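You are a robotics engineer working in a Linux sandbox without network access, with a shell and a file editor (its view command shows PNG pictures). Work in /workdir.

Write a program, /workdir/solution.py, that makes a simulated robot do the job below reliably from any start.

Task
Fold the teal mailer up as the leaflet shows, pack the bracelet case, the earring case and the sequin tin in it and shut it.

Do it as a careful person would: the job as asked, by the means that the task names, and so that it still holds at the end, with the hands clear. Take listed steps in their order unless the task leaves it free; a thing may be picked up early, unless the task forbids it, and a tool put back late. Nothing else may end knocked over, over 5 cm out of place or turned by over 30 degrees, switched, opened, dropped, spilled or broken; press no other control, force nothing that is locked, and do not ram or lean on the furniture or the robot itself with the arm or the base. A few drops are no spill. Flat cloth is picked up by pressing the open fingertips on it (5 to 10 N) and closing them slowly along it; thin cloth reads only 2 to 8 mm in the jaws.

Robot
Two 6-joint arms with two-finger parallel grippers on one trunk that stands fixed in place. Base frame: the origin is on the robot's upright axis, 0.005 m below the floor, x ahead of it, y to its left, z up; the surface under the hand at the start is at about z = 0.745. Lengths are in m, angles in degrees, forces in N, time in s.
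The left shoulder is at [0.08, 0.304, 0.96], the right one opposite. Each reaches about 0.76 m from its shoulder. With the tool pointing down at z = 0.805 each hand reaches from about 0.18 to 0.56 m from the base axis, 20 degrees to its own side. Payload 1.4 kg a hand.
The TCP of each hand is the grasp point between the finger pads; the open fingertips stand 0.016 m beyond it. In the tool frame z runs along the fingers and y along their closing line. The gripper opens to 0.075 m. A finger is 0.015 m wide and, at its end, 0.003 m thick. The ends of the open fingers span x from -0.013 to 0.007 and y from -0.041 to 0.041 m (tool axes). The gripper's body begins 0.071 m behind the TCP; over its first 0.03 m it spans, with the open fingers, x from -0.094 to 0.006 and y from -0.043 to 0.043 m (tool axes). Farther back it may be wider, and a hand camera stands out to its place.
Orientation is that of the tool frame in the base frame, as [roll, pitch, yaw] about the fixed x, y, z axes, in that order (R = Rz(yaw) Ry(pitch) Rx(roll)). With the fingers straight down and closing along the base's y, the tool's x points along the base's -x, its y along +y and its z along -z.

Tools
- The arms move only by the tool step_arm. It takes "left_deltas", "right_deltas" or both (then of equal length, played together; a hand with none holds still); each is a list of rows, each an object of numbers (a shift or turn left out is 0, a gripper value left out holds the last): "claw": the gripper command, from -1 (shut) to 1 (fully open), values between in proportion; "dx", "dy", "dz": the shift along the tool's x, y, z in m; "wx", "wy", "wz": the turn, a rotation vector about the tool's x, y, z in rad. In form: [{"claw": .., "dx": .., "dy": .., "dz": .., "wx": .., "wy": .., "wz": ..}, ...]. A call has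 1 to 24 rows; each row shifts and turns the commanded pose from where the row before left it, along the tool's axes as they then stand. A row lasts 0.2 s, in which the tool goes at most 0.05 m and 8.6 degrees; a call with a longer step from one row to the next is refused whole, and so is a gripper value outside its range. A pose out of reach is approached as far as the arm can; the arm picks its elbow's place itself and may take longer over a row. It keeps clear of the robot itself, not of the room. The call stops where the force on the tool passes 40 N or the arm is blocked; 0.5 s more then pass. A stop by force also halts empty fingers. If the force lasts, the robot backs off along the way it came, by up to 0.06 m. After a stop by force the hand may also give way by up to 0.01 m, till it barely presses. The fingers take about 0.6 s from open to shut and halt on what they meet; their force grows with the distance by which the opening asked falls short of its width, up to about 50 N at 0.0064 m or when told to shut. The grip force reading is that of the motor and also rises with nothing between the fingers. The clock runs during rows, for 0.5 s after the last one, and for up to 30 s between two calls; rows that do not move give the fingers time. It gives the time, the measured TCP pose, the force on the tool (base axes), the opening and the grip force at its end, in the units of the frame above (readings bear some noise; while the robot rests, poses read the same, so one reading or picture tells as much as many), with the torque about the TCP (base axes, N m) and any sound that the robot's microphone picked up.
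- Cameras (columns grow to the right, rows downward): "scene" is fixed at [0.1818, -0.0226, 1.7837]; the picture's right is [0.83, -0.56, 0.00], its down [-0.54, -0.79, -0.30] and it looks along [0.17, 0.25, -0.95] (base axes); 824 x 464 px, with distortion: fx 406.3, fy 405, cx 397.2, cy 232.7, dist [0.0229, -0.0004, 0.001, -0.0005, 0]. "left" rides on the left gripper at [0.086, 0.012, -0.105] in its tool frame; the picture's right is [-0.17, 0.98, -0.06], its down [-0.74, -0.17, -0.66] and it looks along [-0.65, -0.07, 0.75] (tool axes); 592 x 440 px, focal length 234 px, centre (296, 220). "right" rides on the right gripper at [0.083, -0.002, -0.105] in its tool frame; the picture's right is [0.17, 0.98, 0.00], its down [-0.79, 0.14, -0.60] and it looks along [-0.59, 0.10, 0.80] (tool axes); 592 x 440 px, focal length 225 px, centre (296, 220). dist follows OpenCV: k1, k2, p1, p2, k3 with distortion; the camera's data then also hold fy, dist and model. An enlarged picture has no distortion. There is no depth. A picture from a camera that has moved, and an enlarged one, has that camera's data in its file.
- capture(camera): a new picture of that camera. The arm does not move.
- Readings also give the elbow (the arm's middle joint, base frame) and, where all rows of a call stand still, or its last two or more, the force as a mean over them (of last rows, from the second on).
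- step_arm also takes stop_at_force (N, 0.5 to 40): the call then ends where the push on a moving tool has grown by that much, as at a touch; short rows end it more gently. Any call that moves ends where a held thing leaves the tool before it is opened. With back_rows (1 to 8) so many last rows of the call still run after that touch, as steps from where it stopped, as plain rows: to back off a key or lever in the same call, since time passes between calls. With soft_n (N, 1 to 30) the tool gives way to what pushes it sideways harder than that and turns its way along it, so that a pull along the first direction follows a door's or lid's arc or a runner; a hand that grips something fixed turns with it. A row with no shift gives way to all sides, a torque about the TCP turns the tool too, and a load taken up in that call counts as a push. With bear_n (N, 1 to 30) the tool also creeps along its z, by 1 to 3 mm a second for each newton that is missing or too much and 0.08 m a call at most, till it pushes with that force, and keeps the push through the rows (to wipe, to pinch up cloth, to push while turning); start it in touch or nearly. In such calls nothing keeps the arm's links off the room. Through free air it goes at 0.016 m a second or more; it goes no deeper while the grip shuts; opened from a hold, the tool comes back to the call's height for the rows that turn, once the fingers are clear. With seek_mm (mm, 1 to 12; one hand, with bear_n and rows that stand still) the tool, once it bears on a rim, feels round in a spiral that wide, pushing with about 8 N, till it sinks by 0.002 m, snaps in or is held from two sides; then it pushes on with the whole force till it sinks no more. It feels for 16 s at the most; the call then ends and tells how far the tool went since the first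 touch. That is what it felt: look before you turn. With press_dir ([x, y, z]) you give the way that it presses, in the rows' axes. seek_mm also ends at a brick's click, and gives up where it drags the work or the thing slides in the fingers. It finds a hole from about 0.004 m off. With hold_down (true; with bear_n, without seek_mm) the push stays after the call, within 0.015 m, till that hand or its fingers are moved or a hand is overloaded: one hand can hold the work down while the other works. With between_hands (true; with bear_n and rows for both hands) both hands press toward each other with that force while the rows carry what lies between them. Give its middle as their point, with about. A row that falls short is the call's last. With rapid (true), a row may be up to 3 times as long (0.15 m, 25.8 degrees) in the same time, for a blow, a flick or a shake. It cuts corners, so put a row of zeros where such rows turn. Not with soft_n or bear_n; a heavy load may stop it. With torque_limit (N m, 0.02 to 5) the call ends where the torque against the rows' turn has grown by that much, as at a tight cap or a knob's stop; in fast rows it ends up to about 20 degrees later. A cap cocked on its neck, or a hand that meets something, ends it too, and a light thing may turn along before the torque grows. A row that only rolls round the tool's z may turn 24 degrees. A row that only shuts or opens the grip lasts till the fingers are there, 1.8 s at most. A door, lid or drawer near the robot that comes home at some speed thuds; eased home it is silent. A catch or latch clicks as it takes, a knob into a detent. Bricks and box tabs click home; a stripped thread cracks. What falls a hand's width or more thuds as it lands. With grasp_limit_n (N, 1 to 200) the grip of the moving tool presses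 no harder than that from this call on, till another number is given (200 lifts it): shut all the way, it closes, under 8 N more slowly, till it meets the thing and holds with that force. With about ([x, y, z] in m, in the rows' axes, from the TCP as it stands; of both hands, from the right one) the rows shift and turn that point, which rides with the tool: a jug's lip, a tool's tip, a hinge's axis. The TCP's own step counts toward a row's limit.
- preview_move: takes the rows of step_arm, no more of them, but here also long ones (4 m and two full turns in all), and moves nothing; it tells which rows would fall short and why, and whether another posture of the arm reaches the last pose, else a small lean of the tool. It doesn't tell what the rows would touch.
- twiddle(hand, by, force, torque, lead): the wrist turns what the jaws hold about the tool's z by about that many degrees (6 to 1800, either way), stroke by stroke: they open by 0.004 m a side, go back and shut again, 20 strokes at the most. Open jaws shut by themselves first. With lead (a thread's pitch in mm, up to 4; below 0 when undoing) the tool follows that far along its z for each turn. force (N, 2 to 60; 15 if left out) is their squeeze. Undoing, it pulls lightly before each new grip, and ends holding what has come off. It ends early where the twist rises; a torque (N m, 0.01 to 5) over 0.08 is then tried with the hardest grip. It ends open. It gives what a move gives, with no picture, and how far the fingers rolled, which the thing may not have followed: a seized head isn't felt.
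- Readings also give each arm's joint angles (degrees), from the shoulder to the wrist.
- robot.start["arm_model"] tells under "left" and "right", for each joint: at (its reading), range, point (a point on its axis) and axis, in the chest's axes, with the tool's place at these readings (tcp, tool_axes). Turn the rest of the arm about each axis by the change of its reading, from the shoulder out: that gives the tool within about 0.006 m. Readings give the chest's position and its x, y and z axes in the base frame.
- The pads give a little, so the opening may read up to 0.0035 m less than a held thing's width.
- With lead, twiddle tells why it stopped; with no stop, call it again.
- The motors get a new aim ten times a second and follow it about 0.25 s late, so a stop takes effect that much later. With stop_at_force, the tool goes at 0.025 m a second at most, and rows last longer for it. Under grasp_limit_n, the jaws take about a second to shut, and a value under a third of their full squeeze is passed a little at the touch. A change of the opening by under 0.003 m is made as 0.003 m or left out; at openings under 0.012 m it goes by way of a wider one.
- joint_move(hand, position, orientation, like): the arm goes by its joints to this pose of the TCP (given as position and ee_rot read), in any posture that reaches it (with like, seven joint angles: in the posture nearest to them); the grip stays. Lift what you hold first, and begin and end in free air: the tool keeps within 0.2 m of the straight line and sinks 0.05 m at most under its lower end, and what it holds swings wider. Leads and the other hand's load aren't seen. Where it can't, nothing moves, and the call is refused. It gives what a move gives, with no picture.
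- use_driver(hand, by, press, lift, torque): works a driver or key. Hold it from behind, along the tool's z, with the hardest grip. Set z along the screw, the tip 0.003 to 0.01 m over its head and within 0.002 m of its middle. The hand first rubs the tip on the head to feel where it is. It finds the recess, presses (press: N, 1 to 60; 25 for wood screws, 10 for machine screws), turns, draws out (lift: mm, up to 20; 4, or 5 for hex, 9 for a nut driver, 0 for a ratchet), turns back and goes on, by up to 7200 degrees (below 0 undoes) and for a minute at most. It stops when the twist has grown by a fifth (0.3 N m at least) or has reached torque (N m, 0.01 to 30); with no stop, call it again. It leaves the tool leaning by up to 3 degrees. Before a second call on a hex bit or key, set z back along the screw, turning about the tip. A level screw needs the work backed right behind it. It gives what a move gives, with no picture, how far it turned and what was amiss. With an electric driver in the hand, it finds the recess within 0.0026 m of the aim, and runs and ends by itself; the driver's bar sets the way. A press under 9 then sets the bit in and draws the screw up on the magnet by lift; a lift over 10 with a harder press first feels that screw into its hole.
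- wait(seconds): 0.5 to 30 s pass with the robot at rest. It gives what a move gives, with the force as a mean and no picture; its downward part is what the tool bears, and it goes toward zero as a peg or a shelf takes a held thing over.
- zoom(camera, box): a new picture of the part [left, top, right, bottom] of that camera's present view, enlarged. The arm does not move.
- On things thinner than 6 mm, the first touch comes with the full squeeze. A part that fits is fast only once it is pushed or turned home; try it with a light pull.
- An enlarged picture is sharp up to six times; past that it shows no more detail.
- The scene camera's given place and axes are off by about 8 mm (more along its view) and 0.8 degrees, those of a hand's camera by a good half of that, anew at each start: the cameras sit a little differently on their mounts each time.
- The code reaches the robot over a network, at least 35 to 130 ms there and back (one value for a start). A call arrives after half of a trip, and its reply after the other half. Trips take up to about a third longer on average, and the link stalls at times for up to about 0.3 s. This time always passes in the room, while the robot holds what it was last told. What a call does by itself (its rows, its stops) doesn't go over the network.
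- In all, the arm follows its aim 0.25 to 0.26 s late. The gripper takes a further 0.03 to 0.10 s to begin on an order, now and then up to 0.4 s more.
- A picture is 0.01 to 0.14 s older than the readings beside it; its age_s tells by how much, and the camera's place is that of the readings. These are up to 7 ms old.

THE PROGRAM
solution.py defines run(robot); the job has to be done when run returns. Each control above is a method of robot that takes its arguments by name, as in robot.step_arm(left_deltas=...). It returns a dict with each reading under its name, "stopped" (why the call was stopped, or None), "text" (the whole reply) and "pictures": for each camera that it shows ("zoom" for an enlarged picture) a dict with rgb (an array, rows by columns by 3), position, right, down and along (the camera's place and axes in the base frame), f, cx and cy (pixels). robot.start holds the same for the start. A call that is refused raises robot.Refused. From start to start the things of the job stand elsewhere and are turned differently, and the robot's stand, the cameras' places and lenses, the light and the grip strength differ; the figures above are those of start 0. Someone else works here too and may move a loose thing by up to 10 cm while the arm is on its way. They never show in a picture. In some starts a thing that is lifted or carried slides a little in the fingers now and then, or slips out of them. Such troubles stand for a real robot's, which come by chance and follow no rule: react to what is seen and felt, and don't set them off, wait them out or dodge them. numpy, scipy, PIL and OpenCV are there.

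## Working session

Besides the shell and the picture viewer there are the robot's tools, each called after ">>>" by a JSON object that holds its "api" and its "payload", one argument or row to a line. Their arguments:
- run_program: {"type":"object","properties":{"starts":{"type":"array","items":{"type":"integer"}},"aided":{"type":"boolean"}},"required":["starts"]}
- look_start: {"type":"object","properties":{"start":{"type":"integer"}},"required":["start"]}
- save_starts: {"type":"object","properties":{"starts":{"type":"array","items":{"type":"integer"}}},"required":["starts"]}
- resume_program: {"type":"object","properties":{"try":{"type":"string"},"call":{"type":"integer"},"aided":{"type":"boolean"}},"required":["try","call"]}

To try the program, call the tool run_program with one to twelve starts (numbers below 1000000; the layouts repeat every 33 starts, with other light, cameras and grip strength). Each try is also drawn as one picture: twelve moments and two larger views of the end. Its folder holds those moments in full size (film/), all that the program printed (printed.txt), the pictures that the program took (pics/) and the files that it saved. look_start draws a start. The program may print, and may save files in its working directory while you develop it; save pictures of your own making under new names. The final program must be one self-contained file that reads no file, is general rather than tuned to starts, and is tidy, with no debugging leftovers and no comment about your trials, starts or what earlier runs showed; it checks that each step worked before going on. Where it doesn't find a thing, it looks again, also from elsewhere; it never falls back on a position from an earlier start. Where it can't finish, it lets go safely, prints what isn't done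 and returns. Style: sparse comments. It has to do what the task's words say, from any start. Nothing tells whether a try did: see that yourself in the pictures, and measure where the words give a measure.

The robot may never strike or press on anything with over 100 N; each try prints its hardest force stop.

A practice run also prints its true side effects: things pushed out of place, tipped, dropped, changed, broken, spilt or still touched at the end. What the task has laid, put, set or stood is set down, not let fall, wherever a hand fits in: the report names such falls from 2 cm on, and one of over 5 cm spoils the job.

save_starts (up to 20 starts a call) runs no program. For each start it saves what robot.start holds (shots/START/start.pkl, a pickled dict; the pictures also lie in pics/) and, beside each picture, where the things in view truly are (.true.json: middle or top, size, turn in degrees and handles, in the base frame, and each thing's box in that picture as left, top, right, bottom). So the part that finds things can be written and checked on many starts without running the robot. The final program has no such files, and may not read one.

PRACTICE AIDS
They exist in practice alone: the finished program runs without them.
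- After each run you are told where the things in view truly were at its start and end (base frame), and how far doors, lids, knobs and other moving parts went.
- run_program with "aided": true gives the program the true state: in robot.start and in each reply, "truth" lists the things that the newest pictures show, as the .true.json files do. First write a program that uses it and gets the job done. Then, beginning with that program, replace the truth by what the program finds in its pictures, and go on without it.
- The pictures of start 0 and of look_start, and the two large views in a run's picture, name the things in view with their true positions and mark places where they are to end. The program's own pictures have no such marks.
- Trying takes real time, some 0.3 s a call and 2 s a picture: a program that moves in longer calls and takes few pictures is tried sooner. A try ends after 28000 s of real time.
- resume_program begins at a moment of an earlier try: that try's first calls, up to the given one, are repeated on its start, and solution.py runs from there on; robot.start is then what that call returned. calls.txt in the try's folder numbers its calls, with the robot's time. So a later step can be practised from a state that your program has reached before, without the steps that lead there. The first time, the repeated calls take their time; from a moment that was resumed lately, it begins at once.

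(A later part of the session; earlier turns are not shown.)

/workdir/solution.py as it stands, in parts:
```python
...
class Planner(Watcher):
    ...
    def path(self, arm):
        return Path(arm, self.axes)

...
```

View /workdir/dev/ends159.png

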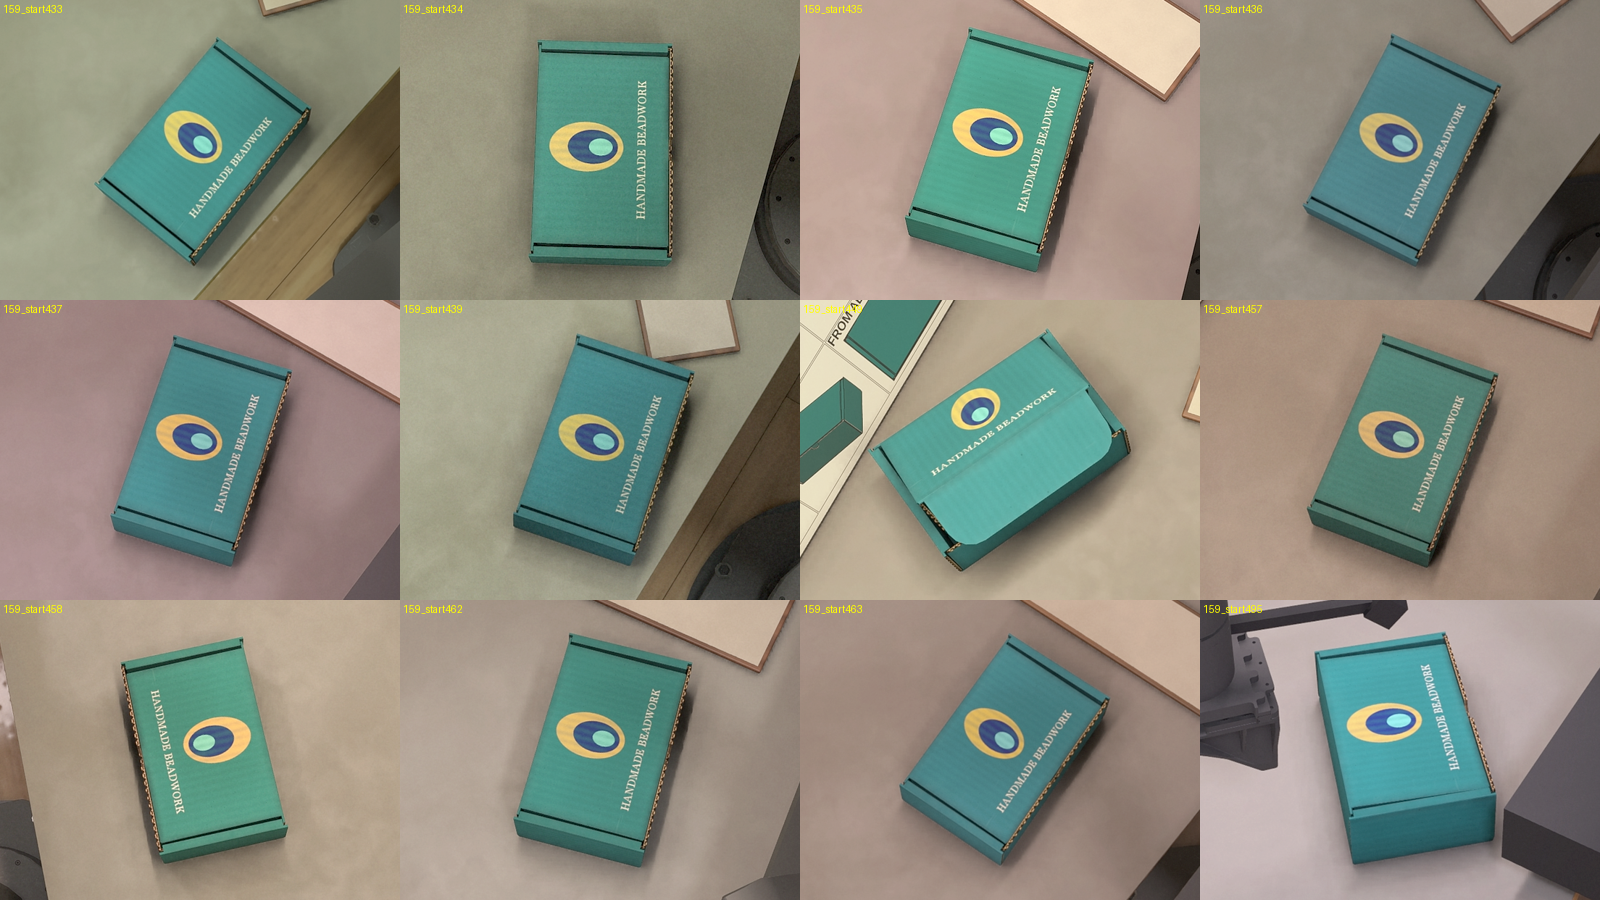

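View /workdir/dev/inside159.png

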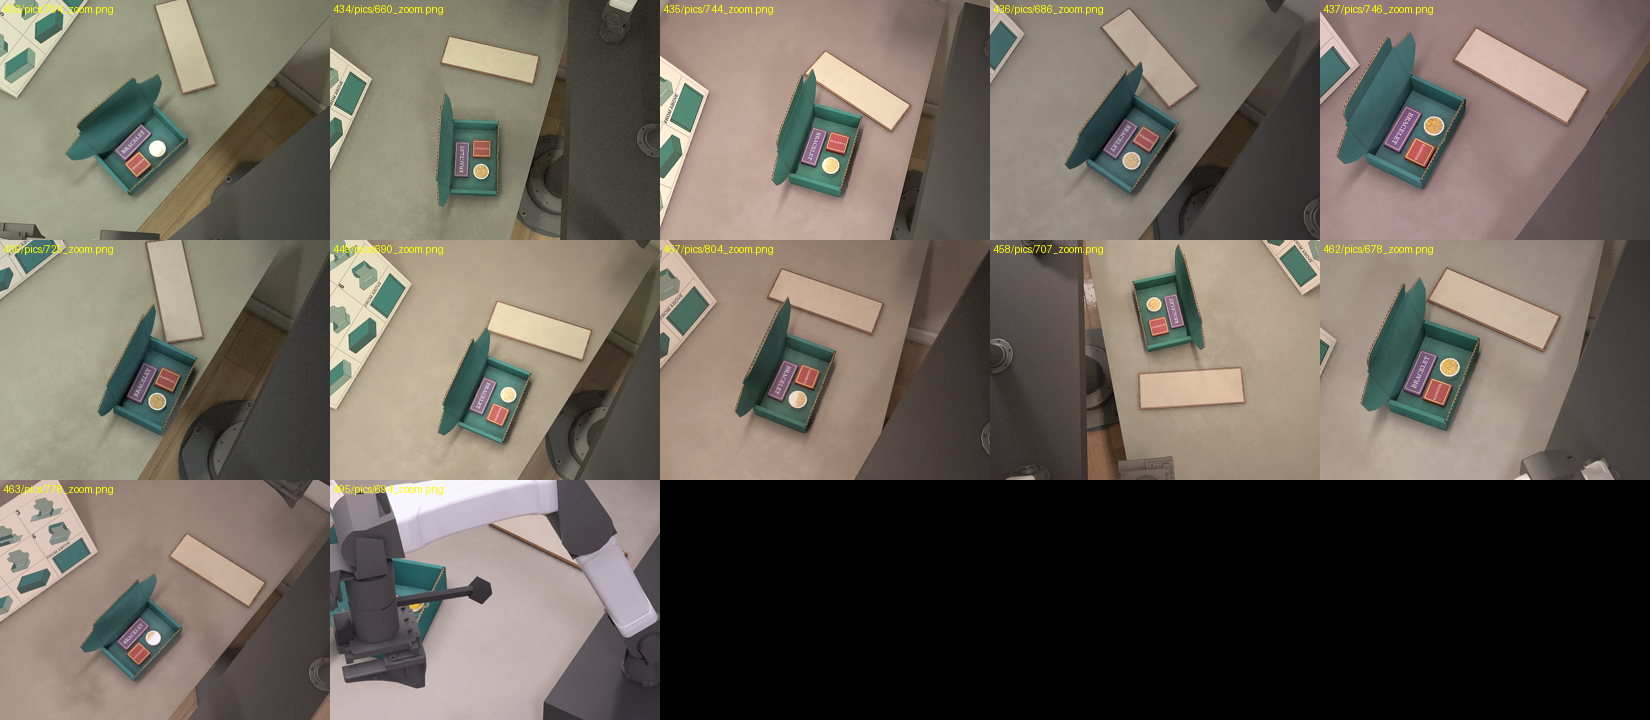

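View /workdir/dev/t449.png

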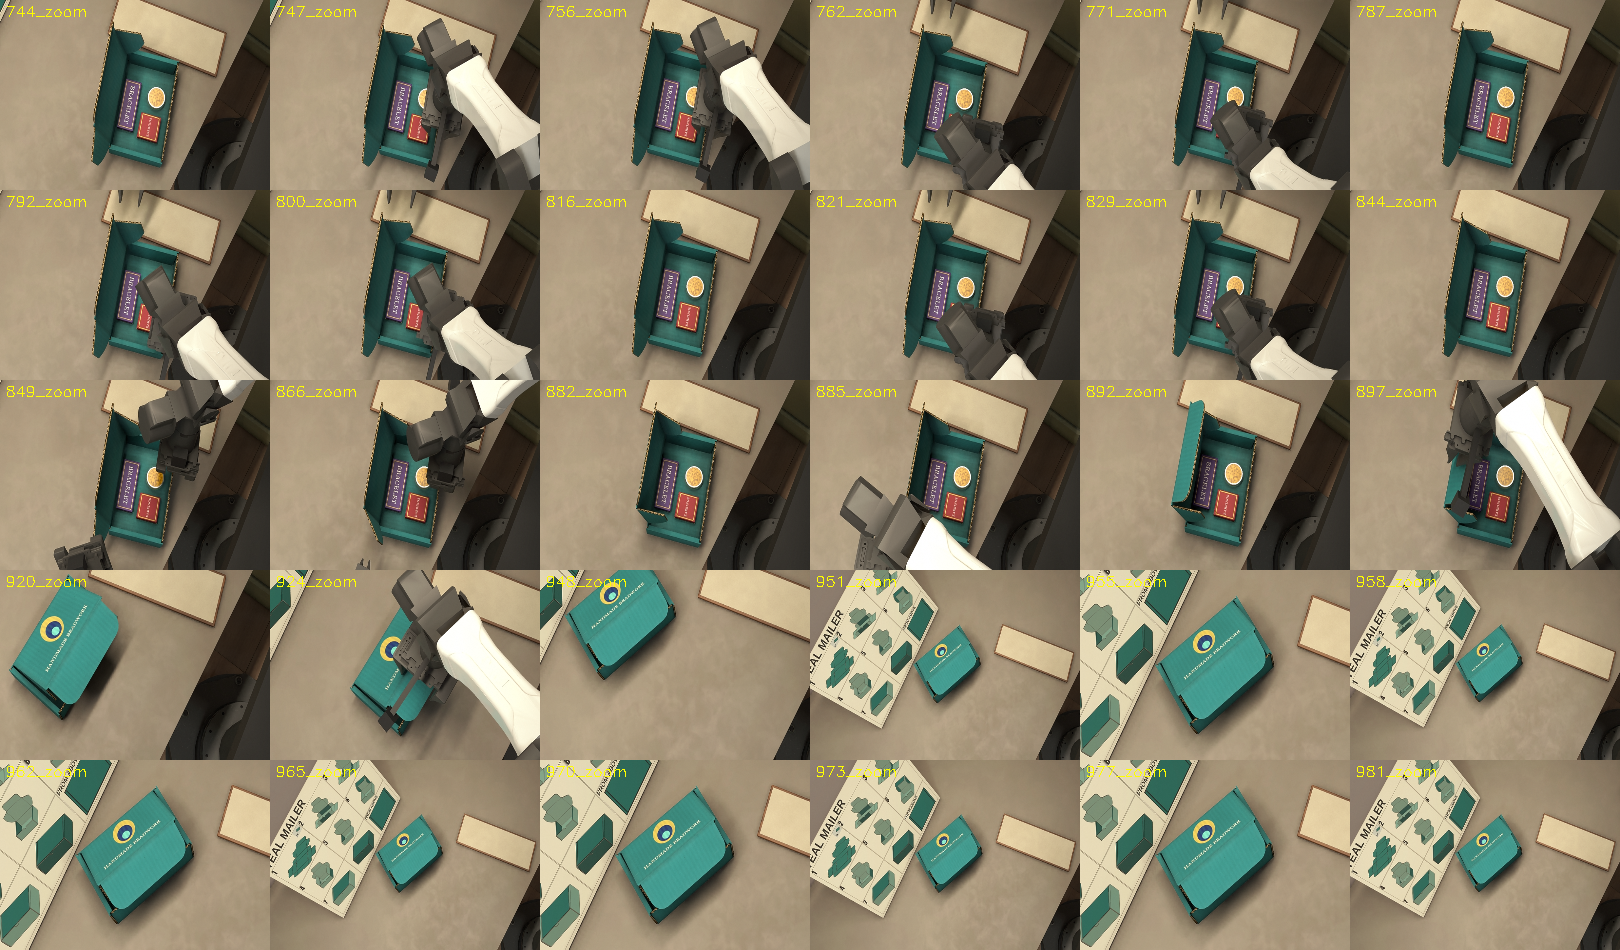

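```bash
cd /workdir && python3 - <<'P'
import cv2,numpy as np,glob,os
F=sorted(glob.glob('runs/159_start495/pics/*zoom.png'),key=lambda f:int(os.path.basename(f).split('_')[0]))[-12:]
I=[]
for f in F:
    a=cv2.resize(cv2.imread(f),(340,240));cv2.putText(a,os.path.basename(f)[:-4],(5,16),0,.5,(0,255,255),1);I.append(a)
cv2.imwrite('dev/t495.png',np.vstack([np.hstack(I[i:i+4]) for i in range(0,12,4)]))
P
cmp solution.py runs/159_start495/solution.py && echo "solution.py is the tested file"; grep -nE "open\(|truth|imwrite|imread|pickle|print\(" solution.py; grep -nE "^(import|from) " solution.py
```

```text
solution.py is the tested file
2258:                print(f"While trying to {name}: {trouble}.")
2273:        print(f"Not done: {left}." if steps else "The mailer is packed and shut.")
2:from contextlib import suppress
3:from functools import partial
4:from itertools import product
6:import cv2
7:import numpy as np
8:from scipy.ndimage import grey_erosion
9:from scipy.optimize import least_squares
10:from scipy.spatial import cKDTree
11:from scipy.spatial.distance import cdist
12:from scipy.spatial.transform import Rotation
```

View /workdir/dev/t495.png

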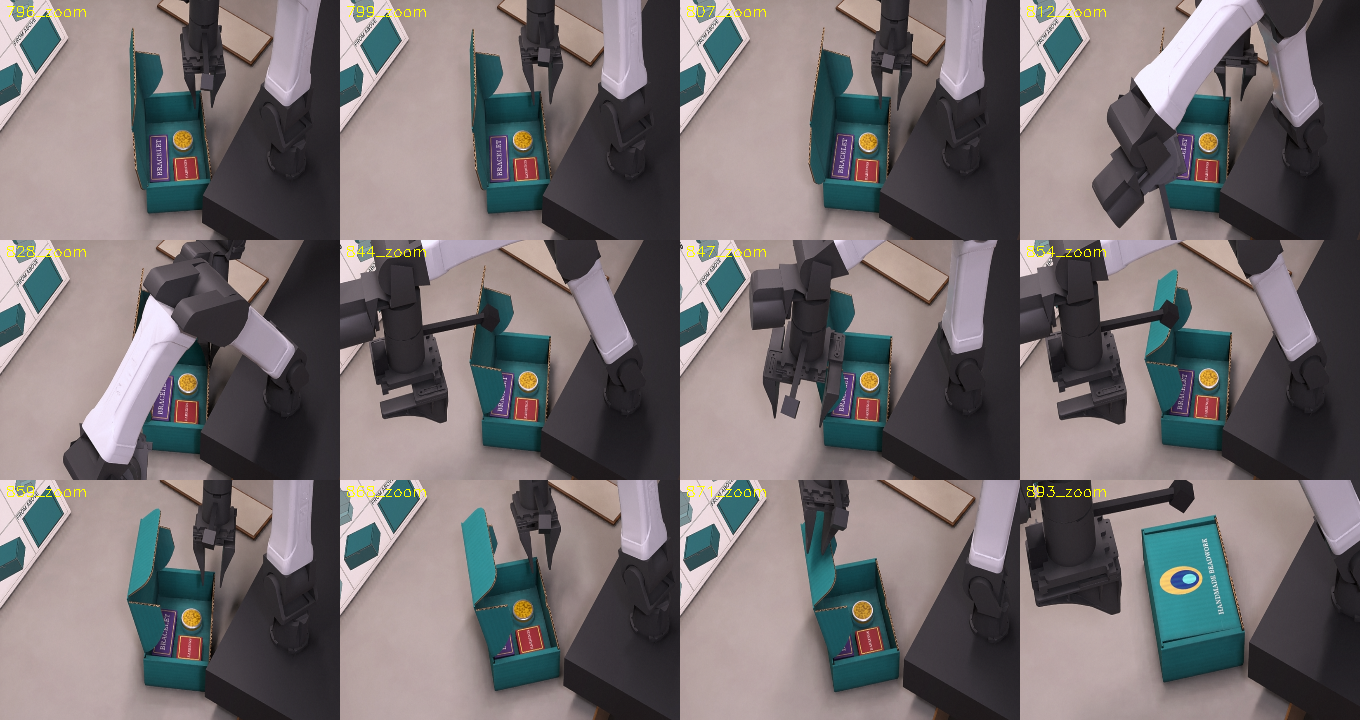

